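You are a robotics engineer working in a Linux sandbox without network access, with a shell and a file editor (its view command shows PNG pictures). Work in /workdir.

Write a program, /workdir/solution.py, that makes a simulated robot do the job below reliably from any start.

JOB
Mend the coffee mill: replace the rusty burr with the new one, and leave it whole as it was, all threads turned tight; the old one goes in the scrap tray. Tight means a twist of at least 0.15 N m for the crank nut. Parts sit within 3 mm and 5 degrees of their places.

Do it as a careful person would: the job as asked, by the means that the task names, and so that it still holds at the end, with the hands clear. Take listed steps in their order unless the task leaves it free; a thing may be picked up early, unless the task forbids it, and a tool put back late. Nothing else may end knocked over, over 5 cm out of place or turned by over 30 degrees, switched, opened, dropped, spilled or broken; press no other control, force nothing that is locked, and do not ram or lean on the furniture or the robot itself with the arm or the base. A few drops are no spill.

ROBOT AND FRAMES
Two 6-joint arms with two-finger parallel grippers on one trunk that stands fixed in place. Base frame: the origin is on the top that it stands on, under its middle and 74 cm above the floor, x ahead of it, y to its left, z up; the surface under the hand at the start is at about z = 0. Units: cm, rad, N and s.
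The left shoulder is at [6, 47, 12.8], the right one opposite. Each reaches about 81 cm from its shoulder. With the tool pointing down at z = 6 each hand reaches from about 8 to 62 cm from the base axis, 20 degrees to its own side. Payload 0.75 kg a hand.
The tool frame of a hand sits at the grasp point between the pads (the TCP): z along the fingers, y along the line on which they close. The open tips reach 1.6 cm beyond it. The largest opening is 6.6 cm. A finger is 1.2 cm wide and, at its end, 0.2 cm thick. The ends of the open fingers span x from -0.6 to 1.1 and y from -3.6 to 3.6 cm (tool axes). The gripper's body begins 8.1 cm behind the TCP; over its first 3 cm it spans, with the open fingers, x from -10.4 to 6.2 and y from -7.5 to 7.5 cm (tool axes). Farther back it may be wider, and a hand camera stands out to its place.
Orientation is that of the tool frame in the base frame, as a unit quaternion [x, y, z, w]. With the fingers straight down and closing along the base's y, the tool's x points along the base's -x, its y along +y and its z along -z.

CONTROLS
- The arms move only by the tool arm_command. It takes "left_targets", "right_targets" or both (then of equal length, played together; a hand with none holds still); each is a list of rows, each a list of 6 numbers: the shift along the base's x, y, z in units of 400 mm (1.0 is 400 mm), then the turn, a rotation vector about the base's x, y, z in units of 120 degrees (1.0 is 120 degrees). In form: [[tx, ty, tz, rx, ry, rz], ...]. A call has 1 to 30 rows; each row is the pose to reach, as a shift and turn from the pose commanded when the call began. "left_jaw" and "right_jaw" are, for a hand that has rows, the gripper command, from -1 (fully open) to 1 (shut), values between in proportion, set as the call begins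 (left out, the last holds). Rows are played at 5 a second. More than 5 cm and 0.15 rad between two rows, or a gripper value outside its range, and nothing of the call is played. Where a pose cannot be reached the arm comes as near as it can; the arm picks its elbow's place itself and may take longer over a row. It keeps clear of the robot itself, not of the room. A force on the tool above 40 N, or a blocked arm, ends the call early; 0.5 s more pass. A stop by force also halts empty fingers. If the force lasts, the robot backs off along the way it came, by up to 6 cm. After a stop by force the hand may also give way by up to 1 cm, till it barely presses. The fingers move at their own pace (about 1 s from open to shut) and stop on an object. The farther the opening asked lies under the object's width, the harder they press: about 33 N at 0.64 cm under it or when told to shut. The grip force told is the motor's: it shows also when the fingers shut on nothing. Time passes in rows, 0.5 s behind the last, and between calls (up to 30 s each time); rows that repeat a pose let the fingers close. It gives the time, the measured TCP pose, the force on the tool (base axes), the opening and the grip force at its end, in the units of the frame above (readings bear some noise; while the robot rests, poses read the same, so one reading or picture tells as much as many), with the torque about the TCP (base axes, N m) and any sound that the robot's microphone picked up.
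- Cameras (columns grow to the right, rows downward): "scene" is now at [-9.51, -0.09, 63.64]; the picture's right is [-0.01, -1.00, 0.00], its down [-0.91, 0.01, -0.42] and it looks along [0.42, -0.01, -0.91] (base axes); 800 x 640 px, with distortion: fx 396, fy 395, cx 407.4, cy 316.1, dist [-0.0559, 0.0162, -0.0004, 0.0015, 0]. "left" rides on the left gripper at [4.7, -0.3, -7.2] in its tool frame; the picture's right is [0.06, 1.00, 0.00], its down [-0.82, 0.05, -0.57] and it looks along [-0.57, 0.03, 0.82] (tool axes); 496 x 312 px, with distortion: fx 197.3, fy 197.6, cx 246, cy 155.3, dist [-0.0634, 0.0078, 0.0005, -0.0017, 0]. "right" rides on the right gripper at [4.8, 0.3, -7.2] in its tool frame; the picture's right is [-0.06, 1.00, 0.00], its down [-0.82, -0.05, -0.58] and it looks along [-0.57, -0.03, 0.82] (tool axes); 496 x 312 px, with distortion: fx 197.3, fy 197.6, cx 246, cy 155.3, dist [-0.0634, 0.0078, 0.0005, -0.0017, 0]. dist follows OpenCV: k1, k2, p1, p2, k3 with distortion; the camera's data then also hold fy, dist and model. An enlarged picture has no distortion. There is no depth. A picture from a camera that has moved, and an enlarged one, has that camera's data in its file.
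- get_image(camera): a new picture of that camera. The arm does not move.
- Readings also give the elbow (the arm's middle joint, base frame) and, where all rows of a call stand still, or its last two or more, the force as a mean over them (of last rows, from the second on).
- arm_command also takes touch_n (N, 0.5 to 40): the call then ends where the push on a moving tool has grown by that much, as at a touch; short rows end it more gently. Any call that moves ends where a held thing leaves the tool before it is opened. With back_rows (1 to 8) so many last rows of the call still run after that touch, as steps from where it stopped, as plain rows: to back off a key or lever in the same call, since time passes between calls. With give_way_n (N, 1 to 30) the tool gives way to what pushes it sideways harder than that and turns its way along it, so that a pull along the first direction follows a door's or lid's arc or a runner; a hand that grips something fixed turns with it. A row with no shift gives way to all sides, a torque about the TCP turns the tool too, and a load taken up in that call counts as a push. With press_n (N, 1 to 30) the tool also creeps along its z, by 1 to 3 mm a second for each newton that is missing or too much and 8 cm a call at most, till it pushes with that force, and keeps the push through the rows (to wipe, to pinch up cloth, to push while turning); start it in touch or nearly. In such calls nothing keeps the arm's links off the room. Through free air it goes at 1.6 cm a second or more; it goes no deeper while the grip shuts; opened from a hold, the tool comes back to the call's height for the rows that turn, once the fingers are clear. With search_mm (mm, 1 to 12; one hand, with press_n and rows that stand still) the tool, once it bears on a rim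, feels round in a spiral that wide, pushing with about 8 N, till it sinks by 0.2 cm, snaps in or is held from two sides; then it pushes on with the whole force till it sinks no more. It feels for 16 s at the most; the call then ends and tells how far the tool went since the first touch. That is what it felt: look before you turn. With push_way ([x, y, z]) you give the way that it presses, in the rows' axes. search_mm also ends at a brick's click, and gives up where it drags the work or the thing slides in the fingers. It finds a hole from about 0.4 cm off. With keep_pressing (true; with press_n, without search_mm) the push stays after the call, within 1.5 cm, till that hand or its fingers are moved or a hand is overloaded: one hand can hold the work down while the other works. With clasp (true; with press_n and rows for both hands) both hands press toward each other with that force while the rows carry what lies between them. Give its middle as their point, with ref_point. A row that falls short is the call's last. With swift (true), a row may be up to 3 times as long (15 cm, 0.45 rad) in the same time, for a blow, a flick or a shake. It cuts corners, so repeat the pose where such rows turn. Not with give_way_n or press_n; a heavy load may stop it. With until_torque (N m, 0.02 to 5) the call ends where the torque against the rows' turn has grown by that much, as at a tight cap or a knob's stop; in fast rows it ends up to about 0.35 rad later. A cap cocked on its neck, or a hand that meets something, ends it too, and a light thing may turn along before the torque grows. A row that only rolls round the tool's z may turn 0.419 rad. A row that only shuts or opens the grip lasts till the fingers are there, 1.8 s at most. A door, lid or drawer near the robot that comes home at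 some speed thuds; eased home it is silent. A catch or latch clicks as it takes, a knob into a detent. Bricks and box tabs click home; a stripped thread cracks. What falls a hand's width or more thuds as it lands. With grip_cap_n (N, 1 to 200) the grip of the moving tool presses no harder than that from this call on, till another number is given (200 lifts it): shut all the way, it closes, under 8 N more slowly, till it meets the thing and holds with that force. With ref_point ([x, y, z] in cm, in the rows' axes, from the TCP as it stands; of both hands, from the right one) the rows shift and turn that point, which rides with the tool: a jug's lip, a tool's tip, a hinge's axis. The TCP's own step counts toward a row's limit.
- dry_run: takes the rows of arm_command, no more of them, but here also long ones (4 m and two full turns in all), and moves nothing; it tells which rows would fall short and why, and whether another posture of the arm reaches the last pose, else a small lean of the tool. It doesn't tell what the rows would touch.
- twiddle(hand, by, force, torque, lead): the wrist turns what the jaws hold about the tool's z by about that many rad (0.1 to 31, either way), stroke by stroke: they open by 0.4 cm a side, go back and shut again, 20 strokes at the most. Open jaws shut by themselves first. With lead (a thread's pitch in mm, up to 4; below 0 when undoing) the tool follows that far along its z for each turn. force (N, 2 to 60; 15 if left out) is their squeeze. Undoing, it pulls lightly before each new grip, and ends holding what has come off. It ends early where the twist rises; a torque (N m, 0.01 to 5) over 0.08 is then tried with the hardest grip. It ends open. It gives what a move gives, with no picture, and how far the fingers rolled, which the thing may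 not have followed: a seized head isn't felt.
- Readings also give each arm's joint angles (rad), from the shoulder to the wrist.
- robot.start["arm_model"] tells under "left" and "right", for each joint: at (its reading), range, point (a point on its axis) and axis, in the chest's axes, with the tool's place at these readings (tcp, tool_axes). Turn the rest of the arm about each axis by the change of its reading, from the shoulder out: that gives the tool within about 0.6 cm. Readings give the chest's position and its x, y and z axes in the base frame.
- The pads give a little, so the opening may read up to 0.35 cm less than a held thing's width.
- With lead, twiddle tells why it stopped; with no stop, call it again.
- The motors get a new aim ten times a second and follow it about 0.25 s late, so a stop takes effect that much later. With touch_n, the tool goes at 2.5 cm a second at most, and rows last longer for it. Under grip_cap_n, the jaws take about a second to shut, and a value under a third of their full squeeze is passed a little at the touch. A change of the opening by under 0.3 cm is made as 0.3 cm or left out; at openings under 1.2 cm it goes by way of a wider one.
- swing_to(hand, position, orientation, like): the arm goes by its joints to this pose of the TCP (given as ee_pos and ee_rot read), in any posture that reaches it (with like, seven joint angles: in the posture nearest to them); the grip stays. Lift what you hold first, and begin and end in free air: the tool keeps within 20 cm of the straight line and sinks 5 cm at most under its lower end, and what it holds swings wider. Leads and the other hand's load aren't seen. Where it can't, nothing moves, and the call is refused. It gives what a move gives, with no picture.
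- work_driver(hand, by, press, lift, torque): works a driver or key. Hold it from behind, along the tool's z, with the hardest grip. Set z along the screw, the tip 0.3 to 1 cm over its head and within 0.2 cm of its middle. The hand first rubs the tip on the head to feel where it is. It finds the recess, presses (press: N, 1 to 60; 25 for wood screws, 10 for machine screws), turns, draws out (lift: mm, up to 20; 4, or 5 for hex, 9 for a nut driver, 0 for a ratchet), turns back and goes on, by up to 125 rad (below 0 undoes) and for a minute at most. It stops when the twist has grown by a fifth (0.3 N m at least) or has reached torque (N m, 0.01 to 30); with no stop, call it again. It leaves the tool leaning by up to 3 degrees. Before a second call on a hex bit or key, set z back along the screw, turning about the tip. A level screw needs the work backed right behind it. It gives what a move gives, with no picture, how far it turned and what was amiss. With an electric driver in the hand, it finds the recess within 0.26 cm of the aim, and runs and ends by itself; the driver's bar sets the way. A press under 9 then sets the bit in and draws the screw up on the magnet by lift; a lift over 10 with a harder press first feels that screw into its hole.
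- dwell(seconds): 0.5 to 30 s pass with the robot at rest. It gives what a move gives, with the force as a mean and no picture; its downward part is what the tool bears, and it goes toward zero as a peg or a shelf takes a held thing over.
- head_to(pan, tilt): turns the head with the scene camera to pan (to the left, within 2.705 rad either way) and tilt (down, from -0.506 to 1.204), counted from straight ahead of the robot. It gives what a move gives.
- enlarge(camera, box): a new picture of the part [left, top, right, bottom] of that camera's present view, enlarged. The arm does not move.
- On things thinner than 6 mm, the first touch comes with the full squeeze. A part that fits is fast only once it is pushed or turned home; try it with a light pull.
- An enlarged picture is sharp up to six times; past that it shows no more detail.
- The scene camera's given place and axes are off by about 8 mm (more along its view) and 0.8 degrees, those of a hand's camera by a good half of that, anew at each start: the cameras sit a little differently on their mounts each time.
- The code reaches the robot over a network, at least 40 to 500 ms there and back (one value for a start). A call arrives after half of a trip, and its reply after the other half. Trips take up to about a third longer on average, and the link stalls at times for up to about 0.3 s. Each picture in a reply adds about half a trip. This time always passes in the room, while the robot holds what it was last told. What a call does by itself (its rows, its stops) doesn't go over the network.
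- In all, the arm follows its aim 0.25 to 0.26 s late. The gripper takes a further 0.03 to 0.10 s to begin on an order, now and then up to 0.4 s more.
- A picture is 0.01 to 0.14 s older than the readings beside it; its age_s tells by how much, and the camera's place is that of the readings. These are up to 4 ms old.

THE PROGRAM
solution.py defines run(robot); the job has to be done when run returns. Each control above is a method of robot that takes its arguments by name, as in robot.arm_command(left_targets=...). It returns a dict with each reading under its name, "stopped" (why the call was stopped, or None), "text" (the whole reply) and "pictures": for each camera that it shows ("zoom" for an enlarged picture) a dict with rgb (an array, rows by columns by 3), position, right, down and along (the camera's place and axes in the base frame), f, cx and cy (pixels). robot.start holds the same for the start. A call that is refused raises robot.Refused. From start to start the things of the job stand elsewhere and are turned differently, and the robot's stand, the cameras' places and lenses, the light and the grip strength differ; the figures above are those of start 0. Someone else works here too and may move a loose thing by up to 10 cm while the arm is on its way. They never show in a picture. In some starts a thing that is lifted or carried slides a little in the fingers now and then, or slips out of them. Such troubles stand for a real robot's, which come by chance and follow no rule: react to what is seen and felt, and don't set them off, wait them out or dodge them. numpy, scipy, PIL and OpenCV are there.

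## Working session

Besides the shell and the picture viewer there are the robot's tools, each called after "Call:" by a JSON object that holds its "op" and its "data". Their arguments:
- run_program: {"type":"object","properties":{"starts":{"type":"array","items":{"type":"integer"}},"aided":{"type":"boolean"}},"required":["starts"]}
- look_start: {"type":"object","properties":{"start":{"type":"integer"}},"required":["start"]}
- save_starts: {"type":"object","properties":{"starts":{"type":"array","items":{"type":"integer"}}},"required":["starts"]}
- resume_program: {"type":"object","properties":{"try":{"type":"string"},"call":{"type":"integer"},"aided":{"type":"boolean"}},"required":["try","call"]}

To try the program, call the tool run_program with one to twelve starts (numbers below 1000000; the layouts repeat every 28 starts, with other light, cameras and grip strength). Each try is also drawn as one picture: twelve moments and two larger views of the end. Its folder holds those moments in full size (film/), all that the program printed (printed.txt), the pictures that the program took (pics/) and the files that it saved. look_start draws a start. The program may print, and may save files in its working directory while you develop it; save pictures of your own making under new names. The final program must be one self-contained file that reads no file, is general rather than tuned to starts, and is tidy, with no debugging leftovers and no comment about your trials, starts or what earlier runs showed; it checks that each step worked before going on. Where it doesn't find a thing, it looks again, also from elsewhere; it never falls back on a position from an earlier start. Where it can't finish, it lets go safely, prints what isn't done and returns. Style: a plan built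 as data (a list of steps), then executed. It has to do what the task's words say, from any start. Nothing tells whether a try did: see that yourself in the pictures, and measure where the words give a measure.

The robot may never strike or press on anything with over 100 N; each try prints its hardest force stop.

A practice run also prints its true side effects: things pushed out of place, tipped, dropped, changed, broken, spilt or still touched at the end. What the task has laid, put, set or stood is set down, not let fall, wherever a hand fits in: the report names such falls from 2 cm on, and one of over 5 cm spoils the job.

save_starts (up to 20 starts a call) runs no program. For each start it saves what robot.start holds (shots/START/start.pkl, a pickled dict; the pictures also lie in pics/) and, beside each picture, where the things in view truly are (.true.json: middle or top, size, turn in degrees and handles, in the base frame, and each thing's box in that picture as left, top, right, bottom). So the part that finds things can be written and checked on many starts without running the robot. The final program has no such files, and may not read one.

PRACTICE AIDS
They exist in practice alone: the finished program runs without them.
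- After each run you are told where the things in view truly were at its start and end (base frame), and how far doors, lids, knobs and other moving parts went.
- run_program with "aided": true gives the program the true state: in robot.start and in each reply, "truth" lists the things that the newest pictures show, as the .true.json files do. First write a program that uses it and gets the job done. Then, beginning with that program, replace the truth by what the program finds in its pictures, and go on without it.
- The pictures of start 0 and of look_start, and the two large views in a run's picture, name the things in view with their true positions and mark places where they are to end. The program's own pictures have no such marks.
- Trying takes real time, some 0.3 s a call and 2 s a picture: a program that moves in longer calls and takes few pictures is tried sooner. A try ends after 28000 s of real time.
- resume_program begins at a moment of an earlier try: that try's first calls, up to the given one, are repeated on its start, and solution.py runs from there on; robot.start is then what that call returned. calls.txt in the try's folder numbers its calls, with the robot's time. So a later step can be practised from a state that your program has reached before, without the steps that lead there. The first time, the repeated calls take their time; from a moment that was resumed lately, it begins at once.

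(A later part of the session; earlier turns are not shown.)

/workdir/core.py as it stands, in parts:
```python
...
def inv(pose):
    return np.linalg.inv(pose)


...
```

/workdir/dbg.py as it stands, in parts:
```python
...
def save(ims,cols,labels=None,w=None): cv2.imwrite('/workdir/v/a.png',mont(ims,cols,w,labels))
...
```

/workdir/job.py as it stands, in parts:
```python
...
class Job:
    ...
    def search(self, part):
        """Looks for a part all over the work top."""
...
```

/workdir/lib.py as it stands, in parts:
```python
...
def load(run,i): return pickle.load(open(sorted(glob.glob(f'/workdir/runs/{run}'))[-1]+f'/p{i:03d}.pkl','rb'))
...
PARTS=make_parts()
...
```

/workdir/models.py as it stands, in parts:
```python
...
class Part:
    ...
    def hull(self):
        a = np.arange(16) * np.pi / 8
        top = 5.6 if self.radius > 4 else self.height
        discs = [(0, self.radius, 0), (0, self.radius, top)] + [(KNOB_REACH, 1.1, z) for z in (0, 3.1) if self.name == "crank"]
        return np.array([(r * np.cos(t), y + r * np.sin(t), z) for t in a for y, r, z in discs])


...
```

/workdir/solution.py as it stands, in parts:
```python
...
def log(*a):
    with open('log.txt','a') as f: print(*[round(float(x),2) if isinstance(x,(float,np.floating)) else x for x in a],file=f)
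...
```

```bash
cd /workdir; cp solution.py old/sol_023.py; cat > lg.sh <<'E'
#!/bin/bash
# lg.sh run before after [pattern]
grep -B${2:-3} -A${3:-4} "${4:-MISHAP}" runs/$1/log.txt | sed -E 's/ +/ /g;s/\[ /[/g;s/; the commanded.*//;s/ Tz=/ T/;s/ li=/ l/;s/ su=/ /;s/ sh=/ /;s/TRUE/T/' | cut -c1-${W:-150}
E
chmod +x lg.sh; for k in 3 4 9; do echo == $k; ./lg.sh 023_start$k 3 3; done
```

```text
== 3
 shut l c113 t=223 p=[19.3 4.59 16.4 ] yaw=-68 F=[-0.7 0.3 -1.6] T0.02 o=2.2 g=18.2 
 p26 held crank 0.67 93 l0.71 [-0.07 0.02 2.1 ] [1.3 -0.1 113. ] T [19.5, 7.4, 20.4] y89 t4 z18.6
 spot 15.97 [12.35 19. ] 1.28
 MISHAP park crank stopped in row 22 (left hand): the held thing left the tool
 p28 see crank 0.20 33 l0.39 [20.43 3.8 14.42] [-0.2 -0.1 52.7] T [10.0, 19.2, 1.5] y174 t3 z-0.2
 p29 see crank 0.28 43 l0.18 [18.99 6.02 14.39] [-0. 0. -142.9] T [10.0, 19.2, 1.5] y174 t3 z-0.2
 p30 see crank 0.45 70 l0.41 [36.44 -28.39 -0.05] [0. 0.2 49.9] T [10.0, 19.2, 1.5] y174 t3 z-0.2
== 4
 p27 held crank 0.76 94 l0.65 [0.09 -0.01 1.98] [1.1 -0.7 112.8] T [14.4, 7.5, 20.2] y90 t4 z18.5
 spot 15.77 [7.53 19.55] 1.28
 p29 held crank 0.38 47 l0.13 [0.13 0.1 1.92] [0.6 -0.6 110.5] T [5.2, 18.9, 4.3] y180 t3 z2.5
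 MISHAP park crank the crank sits badly in the fingers
 spot 18.22 [25.93 19.55] 1.28
 p31 held crank 0.71 88 l0.24 [0.09 -0.03 1.97] [1.6 -0.3 113.4] T [24.0, 18.7, 4.1] y180 t3 z2.4
 down l c130 t=305 p=[26.13 19.66 1.87] err=[0.09 0.02 -0.1 -0.04 0.02 -0.05] F=[2. -3.5 6.6] T-0.04 o=2.18 g=18.9 
--
 at l c309 t=681 p=[26.03 19.21 1.69] err=[-0.07 -0.01 0.06 -0.04 0.08 0.13] F=[0.9 -2.6 0.2] T-0.03 o=4.03 g=0.0 
 shut l c310 t=683 p=[26.06 19.21 1.69] yaw=23 F=[-0.2 0.2 -0.1] T-0.01 o=2.18 g=17.9 
 p87 held crank 0.70 88 l0.33 [0. -0.04 1.8 ] [1.4 -0.4 113.3] T [23.8, 18.8, 4.3] y179 t3 z2.6
 MISHAP install crank stopped in row 5 (left hand): the held thing left the tool
 p88 see crank 0.25 39 l0.53 [26.12 18.4 -0.12] [0. -0. 75.3] T [24.1, 18.5, 1.2] y148 t90 z-0.1
 p89 see crank 0.40 63 l0.42 [26.13 18.32 -0.21] [0. -0. 71.7] T [24.1, 18.5, 1.2] y148 t90 z-0.1
 p90 see crank 0.34 53 l0.78 [15.06 -22.4 0.01] [0.1 -0. 162.7] T [24.1, 18.5, 1.2] y148 t90 z-0.1
 p91 see crank 0.28 43 l0.43 [22.4 8.77 -0.05] [0.1 0.1 44.3] T [24.1, 18.5, 1.2] y148 t90 z-0.1
 p92 see crank 0.50 78 l0.36 [30.8 35.73 -0. ] [0.3 0.1 105.1] T [24.1, 18.5, 1.2] y148 t90 z-0.1
 MISHAP install crank the crank is not to be seen
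 p93 see crank 0.33 51 l0.76 [15.07 -22.41 0.03] [0.1 0. 153.3] T [24.1, 18.5, 1.2] y148 t90 z-0.1
 p94 see crank 0.29 45 l0.36 [21.8 8.72 -0.07] [0.1 0.1 170.4] T [24.1, 18.5, 1.2] y148 t90 z-0.1
 p95 see crank 0.50 78 l0.36 [30.71 35.58 0.03] [-0. 0.2 101.5] T [24.1, 18.5, 1.2] y148 t90 z-0.1
 MISHAP install crank the crank is not to be seen
GAVE UP
END call=342 t=741 pics=95 [0.11 0.02 0.24 -2.31 1.81 -0.43] [0.1 0.03 -0.51 1.76 -0.81 -1.27]
== 9
 p31 held ring 0.76 78 l1.00 [0.11 0.06 1.6 ] [-0.1 0.2 -179.4] T [14.5, 5.3, 19.5] y90 t0 z19.0
 spot 16.2 [22.42 19.41] 1.27
 TEXT 140 heard: thud
 MISHAP park ring stopped in row 10 (left hand): the held thing left the tool
 p33 see ring 0.39 43 l0.64 [14.97 5.12 13.1 ] [0.1 0. -5.1] T [17.3, 17.6, 0.5] y154 t180 z0.0
 p34 see ring 0.37 41 l0.72 [14.6 5.03 13.55] [0. -0. 2.3] T [17.3, 17.6, 0.5] y154 t180 z0.0
 p35 see ring 0.28 32 l0.33 [17.52 -35.78 -0.05] [-0. 0. -4.5] T [17.3, 17.6, 0.5] y154 t180 z0.0
--
 TEXT 222 right hand out of reach, approached as far as the arm can: row 3 (row 3: the arm would meet the robot's body; short by 0.6 cm and 0.0 rad)
 TEXT 223 right hand out of reach, approached as far as the arm can: row 1 (row 1: the arm would meet the robot's body; short by 0.7 cm and 0.017 rad)
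 at r c223 t=449 p=[16.37 -35.39 4.43] err=[-0.03 0. 0.53 0.26 -0.42 -0.18] F=[0.7 0. 6.5] T-0.02 o=3.39 g=0.2 
 MISHAP install new burr the fingers do not get round the new burr
 p59 see new burr 0.72 92 l0.91 [16.37 -35.37 -0.12] [0.3 0.4 -4.1] T [17.2, -35.6, 1.5] y176 t0 z0.0
 TEXT 234 right hand out of reach, approached as far as the arm can: row 3 (row 3: the arm would meet the robot's body; short by 0.4 cm and 0.0 rad)
 TEXT 235 right hand out of reach, approached as far as the arm can: row 1 (row 1: the arm would meet the robot's body; short by 0.7 cm and 0.017 rad)
--
 at l c318 t=622 p=[21.6 19.09 1.86] err=[0.02 -0.05 0.07 -0.25 -0.07 -0.17] F=[-1.3 2.3 -2.4] T-0.01 o=5.41 g=0.0 
 shut l c319 t=624 p=[21.62 19.07 1.88] yaw=0 F=[-1.3 2.1 -0.2] T0.05 o=3.71 g=17.9 
 p87 held ring 0.81 84 l1.00 [0.12 0.05 1.8 ] [0.1 -0.2 179.9] T [21.0, 18.9, 3.4] y150 t180 z2.9
 MISHAP install ring stopped in row 5 (left hand): the held thing left the tool
 p88 see ring 0.86 94 l1.00 [21.52 19.14 0.08] [0. 0. 0.8] 
 at l c334 t=649 p=[21.78 19.06 1.9 ] err=[0.11 -0.08 0.11 -0.13 -0.18 -0.06] F=[0.6 1.1 -0.3] T0.06 o=5.38 g=0.1 
 shut l c335 t=650 p=[21.78 19.06 1.91] yaw=1 F=[1.7 -1.7 0.9] T0.01 o=3.71 g=17.0 
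```

```bash
cd /workdir && cat >> lib.py <<'E'
NAMES={'nut':'crank nut','crank':'mill crank','ring':'setting ring','sleeve':'spacer sleeve','hopper':'bean hopper','rusty burr':'rusty burr','new burr':'new burr'}
def each(pat):
    for r in sorted(glob.glob('/workdir/runs/'+pat)):
        for f in sorted(glob.glob(r+'/p[0-9]*.pkl')):
            yield r.split('/')[-1],int(f[-7:-4]),pickle.load(open(f,'rb'))
def tru(p,name):
    for t in p['truth'] or []:
        if t['name']==NAMES.get(name,name) and 'centre' in t: return t
E
cat > t19.py <<'E'
from lib import *
import collections
seq=collections.OrderedDict()
for r,i,p in each(sys.argv[1]):
    for c in p['calls']:
        if c['kind']=='held' and c['fit'] is not None:
            t=tru(p,c['part']);tcp=c['pose']@inv(c['mount']);Q=c['mount']@c['fit']
            if t: seq.setdefault((r,p['tag'],c['part']),[]).append((i,tcp[2,3]-t['centre'][2]+PARTS[c['part']].hull()[:,2].max()/2,Q[2,3],Q[0,3],np.degrees(Q[0,2]),np.degrees(Q[1,2]),t['tilt'],p['hand']['opening']))
E=collections.defaultdict(list)
for k,v in seq.items():
    v=np.array(v);hi=v[1:] if 'install' in k[1] else v[:1]
    E[k[2]]+=list(hi[:,2]-hi[:,1])
    if np.ptp(v[:,2])>.2 or np.ptp(v[:,3])>.2 or np.ptp(v[:,4])>3: print(k[0][9:],k[1],' | '.join(f'{a[0]:.0f} zt{a[1]:.2f} z{a[2]:.2f} x{a[3]:.2f} {a[4]:.0f}/{a[6]:.0f} o{a[7]:.2f}' for a in v))
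for k,v in E.items(): print(k,len(v),np.median(v).round(2),np.std(v).round(2),np.percentile(v,[0,100]))
E
python t19.py '023_*'
```

```text
11 scrap rusty burr r 48 zt3.80 z3.87 x0.14 -1/0 o1.74 | 50 zt3.75 z3.97 x0.06 -0/1 o1.74 | 58 zt7.90 z3.60 x0.02 1/0 o1.77 | 60 zt5.65 z3.56 x0.05 1/0 o1.77
13 install new burr l 59 zt3.68 z3.72 x0.15 -1/0 o1.74 | 60 zt3.74 z3.95 x0.14 -1/1 o1.73 | 62 zt3.67 z3.93 x0.17 -1/1 o1.73 | 63 zt3.74 z4.00 x0.09 -1/1 o1.73
2 park crank l 27 zt1.94 z2.09 x-0.16 2/4 o2.20 | 29 zt1.95 z1.82 x0.08 -1/3 o2.20
2 install hopper l 64 zt5.22 z5.18 x0.09 -1/0 o1.75 | 65 zt5.18 z5.21 x-0.06 1/1 o1.75 | 67 zt5.14 z5.21 x-0.13 2/1 o1.75 | 68 zt5.20 z5.22 x-0.19 2/1 o1.75
2 install crank l 85 zt1.95 z2.16 x0.05 2/3 o2.20 | 86 zt1.60 z2.09 x0.11 1/3 o2.20 | 88 zt1.67 z2.11 x0.09 1/2 o2.20 | 89 zt1.74 z1.77 x0.36 -2/2 o2.20 | 90 zt1.89 z1.98 x0.23 -1/3 o2.20
2 install nut l 93 zt2.09 z2.15 x0.04 1/0 o2.47 | 94 zt1.94 z2.16 x0.03 1/1 o2.47 | 96 zt2.04 z2.20 x-0.02 3/1 o2.47 | 97 zt1.88 z2.00 x-0.02 5/0 o2.43
3 park crank l 26 zt1.98 z2.10 x-0.07 1/4 o2.20 | 33 zt1.92 z1.80 x0.15 -2/3 o2.20 | 35 zt2.08 z2.02 x-0.04 0/5 o2.20
3 park hopper l 48 zt5.15 z5.12 x-0.15 1/1 o1.78 | 50 zt5.63 z5.60 x-0.12 1/1 o1.75
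3 scrap rusty burr l 53 zt3.52 z3.62 x0.10 -0/0 o1.75 | 55 zt3.61 z3.82 x-0.10 1/1 o1.75
3 install nut l 100 zt2.07 z2.17 x0.07 1/0 o2.48 | 101 zt2.11 z2.19 x0.05 2/1 o2.45 | 103 zt2.02 z2.20 x0.04 2/2 o2.45 | 104 zt2.07 z2.23 x-0.03 4/0 o2.42
4 scrap rusty burr l 49 zt3.67 z3.61 x0.07 1/0 o1.74 | 51 zt3.71 z3.90 x-0.15 1/0 o1.74
5 scrap rusty burr l 52 zt3.84 z3.84 x0.16 0/1 o1.74 | 54 zt3.96 z4.08 x0.00 0/1 o1.74
6 scrap rusty burr r 47 zt3.84 z3.81 x0.02 1/0 o1.74 | 49 zt3.87 z4.03 x-0.03 -1/1 o1.74
6 scrap rusty burr l 52 zt3.72 z3.83 x0.17 0/0 o1.74 | 54 zt3.94 z4.11 x-0.05 1/1 o1.74
7 scrap rusty burr l 46 zt3.60 z3.61 x0.21 1/0 o1.73 | 48 zt3.53 z3.94 x-0.06 2/1 o1.73
7 install crank l 84 zt1.92 z1.82 x0.23 -3/3 o2.18 | 85 zt1.96 z1.79 x0.27 -4/3 o2.18 | 87 zt2.04 z1.79 x0.28 -4/5 o2.18 | 88 zt1.65 z1.93 x0.09 -5/1 o2.18 | 89 zt1.76 z1.78 x0.23 -7/0 o2.18
8 scrap rusty burr r 46 zt3.51 z3.48 x0.08 1/0 o1.73 | 48 zt3.52 z3.70 x-0.06 0/1 o1.73
8 install new burr r 56 zt3.93 z3.98 x0.04 -1/1 o1.70 | 57 zt3.75 z4.02 x0.04 -1/1 o1.70 | 59 zt3.75 z4.02 x0.03 -1/1 o1.70 | 60 zt3.74 z4.04 x-0.16 3/5 o1.62 | 61 zt3.75 z3.96 x-0.15 4/1 o1.62
9 park ring l 31 zt1.56 z1.60 x0.11 -0/0 o3.71 | 39 zt1.88 z1.87 x0.03 0/180 o3.71 | 41 zt2.05 z2.04 x0.03 0/180 o3.71
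9 park hopper l 49 zt5.15 z5.13 x0.02 1/0 o1.76 | 51 zt5.58 z5.49 x0.04 0/1 o1.76
9 install new burr l 65 zt3.61 z3.83 x0.24 -1/0 o1.73 | 66 zt3.60 z3.86 x0.24 -1/1 o1.73 | 68 zt3.60 z3.86 x0.23 -1/1 o1.73 | 69 zt3.65 z3.80 x0.14 2/5 o1.70 | 70 zt3.58 z3.66 x0.25 3/7 o1.63
9 install crank l 96 zt1.91 z1.99 x0.07 -1/3 o2.18 | 97 zt1.97 z2.10 x0.01 1/3 o2.18 | 99 zt1.88 z2.10 x0.00 2/1 o2.18 | 100 zt1.83 z2.09 x-0.01 2/1 o2.18
9 install nut l 103 zt1.96 z2.01 x0.05 1/0 o2.34 | 104 zt2.03 z2.35 x-0.06 1/4 o2.34 | 106 zt2.06 z2.19 x0.08 0/4 o2.34 | 107 zt2.00 z2.34 x-0.04 1/4 o2.34 | 108 zt2.06 z2.20 x0.07 0/4 o2.34 | 109 zt2.05 z2.23 x0.01 3/0 o2.34
nut 45 0.12 0.06 [-0.01  0.34]
crank 45 0.16 0.16 [-0.25  0.49]
ring 47 0.04 0.03 [-0.02  0.12]
sleeve 46 -0.01 0.04 [-0.07  0.07]
hopper 46 0.02 0.04 [-0.08  0.1 ]
rusty burr 17 0.09 0.09 [-0.1   0.24]
new burr 42 0.21 0.08 [-0.08  0.3 ]
```

```bash
cd /workdir && W=170 ./lg.sh 023_start11 12 30 | grep -v "mill r" | head -50; echo; ./lg.sh 023_start13 5 3
```

```text
 p47 see rusty burr 0.58 67 l0.57 [19.23 -0.16 7.12] [-0.1 -0.1 -0.9] T [19.5, -0.1, 8.8] y90 t0 z7.3
 at r c185 t=347 p=[19.35 -0.12 11.01] err=[0.03 -0.03 -0.02 -0.06 0.12 0.09] F=[-2.9 -8.7 -3.3] T0.0 o=3.48 g=0.0 
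 shut r c186 t=349 p=[19.34 -0.08 11.09] yaw=0 F=[-1. -2.4 -0.4] T0.01 o=1.74 g=19.5 
 p48 held rusty burr 0.59 60 l0.77 [0.14 -0.12 3.87] [-0.6 0.5 -179.9] T [19.4, -0.2, 20.2] y91 t0 z18.7
 spot 59.43 [34.97 0.13] 0.65
 p50 held rusty burr 0.55 56 l0.78 [0.06 -0.11 3.97] [-0.2 0.1 -179.9] T [35.3, 0.4, 4.3] y91 t1 z2.8
 down r c193 t=360 p=[35.1 0.22 3.61] err=[0.09 -0.02 -0.36 -0.07 -0.05 -0.02] F=[9.8 14.4 6.8] T0.0 o=1.74 g=19.1 
 p51 see rusty burr 0.59 68 l0.81 [34.91 0.14 0.06] [-0.2 0. -0.9] T [35.3, 0.3, 1.5] y91 t0 z0.0
 p52 rusty burr NONE T [30.2, -5.1, 1.5] y101 t0 z0.0
 p53 see rusty burr 0.54 57 l0.82 [30.16 -4.43 0.17] [0.1 -0.1 -0. ] T [30.2, -5.1, 1.5] y101 t0 z0.0
 p54 see rusty burr 0.63 78 l1.00 [14.78 -23.85 0.21] [-0.3 0.2 -0. ] T [30.2, -5.1, 1.5] y101 t0 z0.0
 MISHAP scrap rusty burr the rusty burr is out of reach
 p55 see rusty burr 0.36 38 l1.00 [12.87 -23. 0.25] [-0. -0. -0.] T [30.2, -5.1, 1.5] y101 t0 z0.0
 p56 see rusty burr 0.76 80 l1.00 [12.89 -22.98 0.8 ] [-0.1 -0. -0. ] T [30.2, -5.1, 1.5] y101 t0 z0.0
 p57 see rusty burr 0.70 81 l0.94 [12.83 -23.03 1.28] [-0.1 -0. -0. ] T [30.2, -5.1, 1.5] y101 t0 z0.0
 at r c217 t=398 p=[13.01 -22.97 5.1 ] err=[0.03 0.06 0.07 -0.06 -0.11 -0.26] F=[2. 5.1 2.3] T-0.05 o=3.39 g=0.1 
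 shut r c218 t=400 p=[12.97 -22.98 5.09] yaw=-0 F=[0. 4.7 0.4] T-0.02 o=1.77 g=19.4 
 p58 held rusty burr 0.64 66 l0.62 [0.02 -0.09 3.6 ] [1. -0.3 179.7] T [30.2, -5.1, 1.5] y101 t0 z0.0
 spot 29.05 [33.37 0.93] 1.21
 p60 held rusty burr 0.67 68 l1.00 [0.05 -0.09 3.56] [0.9 -0.2 179.7] T [30.2, -5.1, 1.5] y101 t0 z0.0
 down r c225 t=411 p=[33.42 1.19 4.16] err=[-0.05 0.15 0.61 0.61 -0.19 -0.13] F=[-6.1 -11.1 1.1] T-0.05 o=1.77 g=19.5 
 p61 see rusty burr 0.30 35 l1.00 [33.8 0.99 -0.07] [0. -0. -0.] T [30.2, -5.1, 1.5] y101 t0 z0.0
Traceback (most recent call last):
 File "solution.py", line 1297, in run
 if not job.do(step,name): log('GAVE UP');break
 ~~~~~~^^^^^^^^^^^
 File "solution.py", line 1213, in do
 getattr(self, step)(self.parts[name])
 ~~~~~~~~~~~~~~~~~~~^^^^^^^^^^^^^^^^^^
 File "solution.py", line 1164, in scrap
 self.take(hand, part)
 ~~~~~~~~~^^^^^^^^^^^^
 File "solution.py", line 1027, in take
 part.place = rigid(hand.mill[:3, 3] - self.other(hand).mill[:3, 3]) @ part.place
 ~~~~~~~~~~~~~~~~~~~~~~~~~~~~~~~~~~~~~~~~~~~~~~~~~~~~~~~^~~~~~~~~~~~
ValueError: matmul: Input operand 1 does not have enough dimensions (has 0, gufunc core with signature (n?,k),(k,m?)->(n?,m?) requires 1)


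 p49 see rusty burr 0.49 58 l0.80 [24.9 39.62 0.75] [-0.2 0. -0.3] T [24.8, 39.8, 1.9] y90 t0 z0.4
STEP 8 install new burr call=199 t=383 pics=49
 p50 see new burr 0.71 90 l0.98 [33.83 -20.97 -0.2 ] [-0.2 0.7 -8.7] T [34.0, -21.2, 1.5] y-8 t0 z0.0
 at r c205 t=394 p=[34.17 -20.94 3.59] err=[0.19 0.05 0.04 0.21 -0.18 -0.03] F=[-1.2 -0.1 0.7] T0.03 o=3.39 g=0.1 
 shut r c206 t=396 p=[34.15 -20.93 3.58] yaw=-9 F=[0.5 1.8 1.5] T0.0 o=0.0 g=18.2 
 MISHAP install new burr the fingers missed the new burr
 p51 see new burr 0.06 8 l0.20 [36.39 -19.91 -0.18] [0. 0. -22.9] T [29.0, -18.8, 1.5] y-11 t0 z0.0
 p52 see new burr 0.62 74 l1.00 [28.86 -18.64 -0.31] [-0.1 -0.1 2.3] T [29.0, -18.8, 1.5] y-11 t0 z0.0
 p53 see new burr 0.79 101 l0.99 [28.81 -18.66 -0.29] [1.3 0.5 16.2] T [29.0, -18.8, 1.5] y-11 t0 z0.0
```

```bash
cd /workdir && cat > t20.py <<'E'
import re,glob,sys,numpy as np
for f in sorted(glob.glob(f'runs/{sys.argv[1]}*/log.txt')):
    L=open(f).read().split('\n');k=f.split('/')[1]
    st=[i for i,l in enumerate(L) if l.startswith('STEP 14')]
    ins=[];step=''
    for l in L:
        if l.startswith('STEP'): step=l.split()[3][:2]
        if l.startswith(' foot'): v=[float(x) for x in re.findall(r'-?\d+\.\d*',l)];ins.append(f'{step}{v[2]:.2f}')
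    print(k[9:],' '.join(ins))
    if not st: continue
    T=L[st[0]:]
    print('    h',' '.join(l.split()[1] for l in T if l.startswith(' nut')))
    print('    T',' '.join(re.search(r'Tz=(\S+)',l)[1]+('!'+re.search(r'yaw=(\S+)',l)[1] if 'stopped' in l else '') for l in T if l.startswith(' turned')),' F',' '.join(f"{np.hypot(*[float(x) for x in re.search(r'F=.([^]]*)',l)[1].split()][:2]):.0f}" for l in T if l.startswith(' turned')))
E
python t20.py 023; grep -h TEXT runs/023*/log.txt | cut -c1-130 | sed -E 's/[0-9]+/N/g' | sort | uniq -c; awk '/^[0-9]/{k=$1} /coffee mill/{m[$3 $4]=m[$3 $4] " " k} END{for(a in m)print a,m[a]}' layouts.txt
```

```text
1 ne16.33 ho16.40 sl16.57 ri16.23 cr16.43 nu16.60
    h 0.77 0.69 0.67 0.58 0.47 0.35 0.29 0.23 0.09 0.04
    T 0.09 0.02 0.0 0.02 0.04 0.06 0.02 0.1 0.05 -0.21!100  F 1 3 1 5 10 6 4 3 3 8
10 ne16.42 ho15.99 sl16.42 ri16.33 cr16.48 nu16.56
    h 0.79 0.65 0.56 0.53 0.45 0.37 0.23 0.2 0.09 0.01
    T 0.07 0.06 0.06 0.05 0.05 0.07 0.07 0.05 0.0 -0.22!72  F 7 2 19 10 22 4 8 8 20 6
11 
13 ne16.43 ho16.23 sl16.67 sl16.12 ri16.19 cr16.50 nu16.58
    h 0.74 0.7 0.57 0.48 0.44 0.34 0.21 0.15 0.07 0.07
    T 0.05 0.06 0.02 0.05 0.04 0.05 0.05 0.05 0.09 -0.35!1  F 2 11 3 5 1 4 3 3 3 5
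2 ne16.23 ho16.39 sl16.49 ri16.45 cr16.68 cr15.69 nu16.54
    h 0.81 0.68 0.58 0.48 0.47 0.35 0.22 0.12 0.07 0.05
    T 0.05 0.04 0.05 0.03 0.01 0.06 0.07 0.03 0.03 -0.28!11  F 4 4 6 2 5 8 13 8 2 1
3 ne16.42 ho16.58 sl16.49 ri16.56 cr16.58 nu16.48
    h 0.77 0.64 0.57 0.48 0.44 0.33 0.22 0.24 0.1 0.07
    T 0.07 0.0 0.04 0.06 0.08 0.06 0.07 0.06 0.05 0.0!13  F 8 3 11 6 10 5 6 9 6 2
4 ne16.43 ho16.18 sl16.40 ri16.31
5 ne16.83 ne15.97 ho16.74 ho16.02 sl16.54 ri16.63 ri16.12 cr16.84 cr16.37 nu16.77
    h 0.75 0.73 0.61 0.55 0.45 0.36 0.32 0.23 0.08 0.03
    T 0.05 0.1 0.03 -0.01 0.01 0.04 0.05 0.05 0.06 -0.28!23  F 7 2 10 12 14 1 10 7 3 4
6 ne16.30 ho16.56 sl16.59 ri16.28 cr16.38 nu16.53
    h 0.7 0.63 0.62 0.53 0.43 0.32 0.23 0.19 0.07 -0.02
    T 0.03 0.07 0.04 0.05 0.03 0.09 0.05 0.05 0.0 -0.21!49  F 1 0 9 2 7 3 1 5 2 5
7 ne16.14 ho16.17 sl16.46 ri16.41 cr16.92 cr16.48 nu16.54
    h 0.78 0.71 0.61 0.49 0.4 0.37 0.23 0.16 0.07 0.08
    T 0.03 0.04 0.06 0.01 -0.01 0.05 0.08 0.04 0.06 -0.11!-8  F 7 10 3 1 3 9 10 2 6 6
8 ne16.59 ne15.98 ho16.34 sl16.46 ri16.43 cr15.92 nu16.86 nu16.56
    h 0.71 0.64 0.64 0.48 0.38 0.3 0.23 0.18 0.08 -0.04
    T 0.04 0.07 0.03 0.03 0.05 0.06 0.04 0.06 0.04 0.0!17  F 5 11 8 5 5 5 3 11 16 10
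9 ne16.64 ne16.22 ho16.25 sl16.15 ri16.44 cr16.35 nu16.47
    h 0.71 0.67 0.62 0.5 0.49 0.35 0.24 0.13 0.11 0.02
    T 0.07 0.02 0.03 0.05 0.04 0.03 0.02 0.06 0.06 -0.21!-149  F 5 10 9 8 10 10 6 6 13 6
      1    TEXT N heard: thud
      4    TEXT N right hand out of reach, approached as far as the arm can: row N (row N: the arm would meet the robot's body; short by
[14.5,5.0,  4 9 12 13 16 19 22
[14.5,-5.0,  0 1 6 23 24 25
[19.5,0.0,  5 8 11 17 20 26 27
[19.5,5.0,  2 3 7 21
[24.5,5.0,  18
[14.5,0.0,  10 14 15
```

```bash
cd /workdir && python - <<'E'
from lib import *
p=load('023_start4',88);print(tru(p,'crank'))
ims=[load('023_start4',88)['rgb'],load('023_start4',89)['rgb'],load('023_start4',92)['rgb'],load('023_start9',38)['rgb'],load('023_start11',53)['rgb'],load('023_start11',56)['rgb']]
save([i[...,::-1] for i in ims],3,w=600)
E
```

```text
{'name': 'mill crank', 'centre': [24.1, 18.5, 1.2], 'size': [6.9, 2.4, 3.1], 'yaw': 148.0, 'tilt': 90, 'foot_top_z': [-0.1, 2.4]}
```

View /workdir/v/a.png

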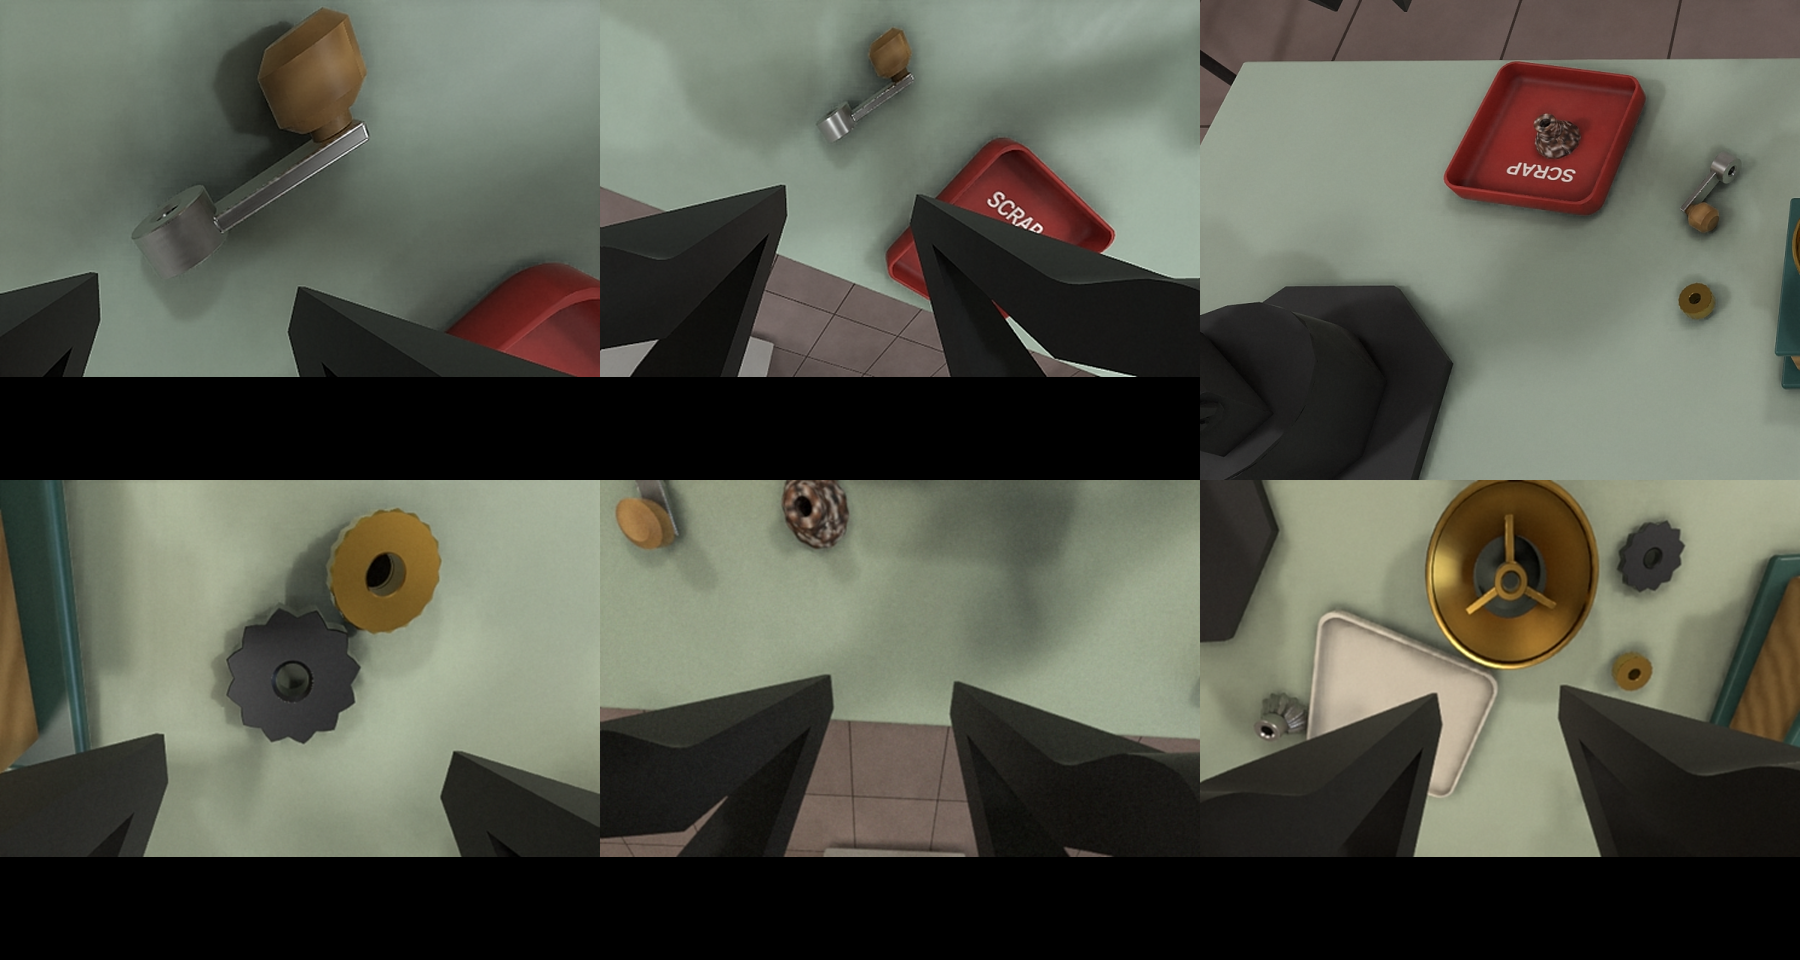

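```bash
cd /workdir && wc -l core.py models.py arm.py job.py dev.py lib.py && cat build.sh && cat core.py
```

```text
  316 core.py
  282 models.py
  227 arm.py
  402 job.py
   73 dev.py
   48 lib.py
 1348 total
#!/bin/bash
# build.sh [last] [resume pkl] [extra file]
cd /workdir
R=None; [ -n "$2" ] && R="'/workdir/$2'"
( cat core.py models.py arm.py job.py dev.py; echo "LAST=${1:-None};RESUME=$R"; [ -n "$3" ] && cat $3 ) > solution.py
python -c "import solution"
import cv2
import numpy as np
from scipy.ndimage import distance_transform_edt, gaussian_filter1d
from scipy.spatial.transform import Rotation

# ---------------------------------------------------------------- geometry


def rigid(shift=(0, 0, 0), turn=(0, 0, 0)):
    """A 4x4 pose from a shift and a rotation vector."""
    pose = np.eye(4)
    pose[:3, :3] = cv2.Rodrigues(np.array(turn, float))[0]
    pose[:3, 3] = shift
    return pose


def inv(pose):
    return np.linalg.inv(pose)


def carry(pose, points):
    return np.asarray(points, float) @ pose[:3, :3].T + pose[:3, 3]


def turn_of(pose):
    return Rotation.from_matrix(pose[:3, :3]).as_rotvec()


def unit(v):
    return v / (np.linalg.norm(v, axis=-1, keepdims=True) + 1e-12)


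def wrap(angle, period=2 * np.pi):
    return (angle + period / 2) % period - period / 2


def placed(point, yaw=0.0):
    return rigid(point, (0, 0, yaw))


def yaw_of(pose):
    return np.arctan2(pose[1, 0], pose[0, 0])


def tilt_of(pose):
    return np.arccos(min(abs(pose[2, 2]), 1))


def raised(pose, height):
    return rigid((0, 0, height)) @ pose


def nudged(pose, x, pivot):
    """The pose, shifted by x[:3] and turned by x[3:] about a height on its axis, in its own frame."""
    return pose @ rigid(np.add((0, 0, pivot), x[:3]), x[3:]) @ rigid((0, 0, -pivot))


def gap(a, b):
    """The shift and the turn that take pose b to pose a."""
    return np.r_[a[:3, 3] - b[:3, 3], turn_of(a @ inv(b))]


def moved(pose, step):
    out = rigid(turn=step[3:]) @ pose
    out[:3, 3] = pose[:3, 3] + step[:3]
    return out


def ramp(x, low, high):
    """0 at low, 1 at high, straight between."""
    return np.clip((x - low) / (high - low), 0, 1)


# ---------------------------------------------------------------- pictures


class Shot:
    """A picture without distortion, and the camera pose that came with it."""

    def __init__(self, pic, top=None):
        rgb = np.ascontiguousarray(pic["rgb"])
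        self.f, self.centre = pic["f"], np.array([pic["cx"], pic["cy"]])
        if "dist" in pic:
            lens = np.array([[self.f, 0, pic["cx"]], [0, pic["fy"], pic["cy"]], [0, 0, 1]])
            ideal = lens.copy()
            ideal[1, 1] = self.f
            rgb = cv2.undistort(rgb, lens, np.array(pic["dist"], float), None, ideal)
        self.rgb = rgb.astype(np.float32)
        self.size = np.array(rgb.shape[1::-1])
        self.pose = np.eye(4)
        axes = np.column_stack([pic["right"], pic["down"], pic["along"]])
        self.pose[:3, :3] = Rotation.from_matrix(axes).as_matrix()
        self.pose[:3, 3] = pic["position"]
        self.top = self._top_colour(np.float32([150, 165, 142]) if top is None else top)
        self.rgb /= self.top
        self.clear = np.ones(rgb.shape[:2], np.uint8)

    def _top_colour(self, usual):
        """The colour of the lit work top: the commonest pale green, used as white."""
        px = cv2.blur(self.rgb, (3, 3))[::4, ::4].reshape(-1, 3) + 1
        green = np.log(px[:, 1] ** 2 / (px[:, 0] * px[:, 2]))
        warm = np.log(px[:, 0] / px[:, 2])
        px = px[(green > 0.1) & (green < 0.45) & (np.abs(warm) < 0.35) & (px[:, 1] > 60)]
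        if len(px) < 300:
            return usual
        return np.median(px[px[:, 1] >= np.median(px[:, 1])], axis=0)

    def project(self, points):
        """Pixels of points given in the camera's frame."""
        return points[..., :2] / np.maximum(points[..., 2:], 0.1) * self.f + self.centre

    def box_round(self, points, margin):
        """The part of the picture that shows these points and so many cm round them."""
        uv, room = self.project(points), margin * self.f / np.maximum(points[:, 2:], 3)
        low, high = np.clip([(uv - room).min(axis=0), (uv + room).max(axis=0)], 0, self.size)
        half = self.size / 2 * max(*((high - low) / self.size), 0.2)
        middle = np.clip((low + high) / 2, half, self.size - half)
        return np.r_[middle - half, middle + half].round().tolist()

    def cover(self, points):
        """Marks what lies behind the hull of these points as hidden."""
        hull = cv2.convexHull(np.int32(np.round(self.project(points))))
        cv2.fillConvexPoly(self.clear, hull, 0)
        cv2.polylines(self.clear, [hull], True, 0, 7)

    def within(self, uv):
        inside = np.all((uv >= 2) & (uv <= self.size - 3), axis=-1)
        at = np.clip(np.round(uv), 0, self.size - 1).astype(int)
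        return inside & (self.clear[at[..., 1], at[..., 0]] > 0)

    def colours(self, uv):
        uv = np.asarray(uv, np.float32)
        flat = uv.reshape(len(uv), -1, 2)
        found = cv2.remap(self.rgb, flat, None, cv2.INTER_LINEAR, borderMode=cv2.BORDER_REPLICATE)
        return found.reshape(uv.shape[:-1] + (3,))


def light(c):
    return c.mean(axis=-1)


def warmth(c):
    """Above 0 for brass, wood and rust, below 0 for the mill's teal."""
    return np.log((c[..., 0] + 0.04) / (c[..., 2] + 0.04))


def greenness(c):
    """About 0 for the work top, below 0 for grey things."""
    return np.log((c[..., 1] + 0.04) ** 2 / ((c[..., 0] + 0.04) * (c[..., 2] + 0.04)))


def is_top(c):
    return ramp(light(c), 0.3, 0.45) * ramp(np.abs(warmth(c)), 0.25, 0.15)


def is_teal(c):
    return ramp(warmth(c), -0.1, -0.25) * ramp(light(c), 0.85, 0.7)


def is_brass(c):
    return ramp(warmth(c), 0.35, 0.7)


def is_rust(c):
    return ramp(np.log((c[..., 0] + 0.04) / (c[..., 1] + 0.04)), 0.12, 0.25)


def is_steel(c):
    return ramp(greenness(c), -0.05, -0.15) * ramp(np.abs(warmth(c)), 0.35, 0.2) * ramp(light(c), 0.25, 0.4)


def is_red(c):
    return ramp(np.log((c[..., 0] + 0.04) / (c[..., 1] + 0.04)), 0.6, 0.9)


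def is_dark(c):
    return ramp(light(c), 0.55, 0.4)


# Each kind of edge weighs a step from the colour inside it to the colour outside.
EDGE_KINDS = {
    "any": lambda a, b: 1.0,
    "dark": lambda a, b: is_dark(a) * ramp(light(b) - light(a), 0.03, 0.12),
    "teal": lambda a, b: is_top(b) * ramp(light(b) - light(a), 0.03, 0.12) * ramp(warmth(a) - warmth(b), 0.0, -0.15),
    "brass": lambda a, b: ramp(warmth(a), 0.05, 0.3) * ramp(warmth(b), 0.25, 0.1),
    "warm": lambda a, b: ramp(warmth(a) - warmth(b), 0.05, 0.2),
    "down": lambda a, b: ramp(light(a) - light(b), 0.0, 0.04),
}


class Curve:
    """Samples of an edge in the camera's frame; its inside lies to the right of its run."""

    def __init__(self, kind, points, runs, seen=True, weight=1.0, swell=0.0):
        self.kind, self.points, self.runs, self.weight, self.swell = kind, points, runs, weight, swell
        self.seen, self.round = np.broadcast_to(seen, len(points)), False

    def weighed(self, weight):
        self.weight *= weight
        return self

    def thinned(self, step):
        return Curve(self.kind, self.points[::step], self.runs[::step], self.seen[::step], self.weight, self.swell)

    def pixels(self, shot):
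        uv = shot.project(self.points)
        run = unit(shot.project(self.points + 0.01 * self.runs) - uv)
        normal = np.column_stack([run[:, 1], -run[:, 0]])
        return uv + normal * (self.swell * shot.f / self.points[:, 2:]), normal


def line(kind, pose, a, b, count, **options):
    a, b = carry(pose, [a, b])
    share = (np.arange(count)[:, None] + 0.5) / count
    return Curve(kind, a + share * (b - a), np.tile(unit(b - a), (count, 1)), **options)


def edge_scores(shot, curve, reach):
    """For each sample, how much like the curve's edge each step along its normal looks."""
    uv, normal = curve.pixels(shot)
    steps = np.arange(-reach - 3, reach + 3.01, 0.5)
    along = uv[:, None] + steps[:, None] * normal[:, None]
    side = np.column_stack([-normal[:, 1], normal[:, 0]])[:, None]
    strip = sum(shot.colours(along + k * side) for k in (-1, 0, 1)) / 3
    slope = np.linalg.norm(gaussian_filter1d(strip, 1.4, axis=1, order=1), axis=-1) * 2
    strip = gaussian_filter1d(strip, 1.0, axis=1)
    fits = EDGE_KINDS[curve.kind](strip[:, :-10], strip[:, 10:]) * shot.within(along[:, 5:-5])
    return uv, normal, steps[5:-5], slope[:, 5:-5], fits * curve.seen[:, None]


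def find_edges(shot, curve, reach):
    """The best edge near each sample: its pixel, its normal and a weight from 0 to 1."""
    uv, normal, steps, slope, fits = edge_scores(shot, curve, reach)
    peak = np.zeros(slope.shape, bool)
    peak[:, 1:-1] = (slope[:, 1:-1] > slope[:, :-2]) & (slope[:, 1:-1] >= slope[:, 2:])
    worth = peak * fits * ramp(slope, 0.012, 0.05)
    best = np.argmax(worth * np.sqrt(slope) * np.exp(-0.7 * (steps / reach) ** 2), axis=1)
    best, row = np.clip(best, 1, len(steps) - 2), np.arange(len(uv))
    a, b, c = slope[row, best - 1], slope[row, best], slope[row, best + 1]
    offset = steps[best] + 0.25 * np.clip((a - c) / (a - 2 * b + c - 1e-9), -1, 1)
    return uv + offset[:, None] * normal, normal, worth[row, best]


class Fit:
    """Fits model(x) -> [(shot, curve), ...] to the edges in the pictures, x about 0 +- spread."""

    def __init__(self, model, spread, start=None, reaches=(8, 5, 3, 2, 2), noise=0.7):
        spread = np.array(spread, float)
        x = np.zeros(len(spread)) if start is None else np.array(start, float)
        for reach in reaches:
            pairs = model(x)
            found = [find_edges(shot, curve, reach) for shot, curve in pairs]
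            target, normal, worth = (np.concatenate(part) for part in zip(*found))
            trust = np.concatenate([np.full(len(c.points), c.weight) for _, c in pairs])

            def misses(y):
                uv = np.concatenate([c.pixels(s)[0] for s, c in model(y)])
                return np.sum((uv - target) * normal, axis=1)

            miss = misses(x)
            slopes = np.column_stack([(misses(x + 1e-4 * e) - miss) / 1e-4 for e in np.eye(len(x))])
            step = np.zeros(len(x))
            for scale in np.geomspace(reach, max(0.5, reach / 5), 8):
                w = worth * trust / (1 + ((miss + slopes @ step) / scale) ** 2) ** 2 / noise ** 2
                info = slopes.T @ (w[:, None] * slopes) + np.diag(spread ** -2)
                step = np.linalg.solve(info, -slopes.T @ (w * miss) - x / spread ** 2)
            x = x + step
        self.x, self.info, self.error = x, info, np.sqrt(np.diag(np.linalg.inv(info)))
        self.pairs, self.miss, self.worth, self.target = model(x), misses(x), worth, target
        seen = np.concatenate([c.seen & s.within(c.pixels(s)[0]) for s, c in self.pairs])
        self.hits = seen * worth * np.exp(-0.5 * (self.miss / 0.8) ** 2)
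        self.support = float(np.sum(self.hits * trust))
        self.share = self.support / max(np.sum(seen * trust), 1e-9)


def grid(*spans):
    """Every combination of steps along the axes; each span is (reach, step)."""
    axes = [np.arange(-round(reach / step), round(reach / step) + 1) * step for reach, step in spans]
    return np.stack(np.meshgrid(*axes, indexing="ij"), axis=-1).reshape(-1, len(spans))


def shift_scores(shot, curves, shifts, width=1.5):
    """For each shift in the camera's frame, the share of the curves that it lays on edges."""
    total, count = np.zeros(len(shifts)), 1e-9
    for curve in curves:
        if curve.seen.any():
            uv, normal = curve.pixels(shot)
            swell = (uv - shot.project(curve.points))[curve.seen, None]
            uv = shot.project(curve.points[curve.seen, None] + shifts) + swell
            across = width * normal[curve.seen, None]
            a, b, c, d = (shot.colours(uv + k) for k in (-across, across, across[..., ::-1] * (1, -1), across[..., ::-1] * (-1, 1)))
            step = np.linalg.norm(a - b, axis=-1) - np.linalg.norm(c - d, axis=-1)
            total += curve.weight * np.sum(EDGE_KINDS[curve.kind](a, b) * np.sqrt(ramp(step, 0.02, 0.25)) * shot.within(uv), axis=0)
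            count += curve.weight * len(uv)
    return total / count


def circle(kind, pose, radius, z, count, side=0, centred=True, **options):
    """A circle about the pose's z; side 1 keeps the half that faces the camera, -1 the other."""
    a = np.arange(count) * 2 * np.pi / count
    out = np.column_stack([np.cos(a), np.sin(a), np.zeros(count)]) @ pose[:3, :3].T
    points = carry(pose, [0, 0, z]) + out * np.reshape(radius, (-1, 1))
    facing = -np.sum(out * unit(points), axis=1)
    curve = Curve(kind, points, np.cross(out, pose[:3, 2]), side * facing >= 0, **options)
    curve.round = centred
    return curve


def flanks(kind, pose, radius, low, high, count, **options):
    """The two straight outlines of a cylinder about the pose's z."""
    eye = inv(pose)[:3, 3]
    middle, half = np.arctan2(eye[1], eye[0]), np.arccos(min(radius / (np.hypot(*eye[:2]) + 1e-9), 1))
    a, b = (radius * np.array([np.cos(t), np.sin(t)]) for t in (middle - half, middle + half))
    options["seen"] = half > 0.5
    return [line(kind, pose, (*a, low), (*a, high), count, **options),
            line(kind, pose, (*b, high), (*b, low), count, **options)]
```

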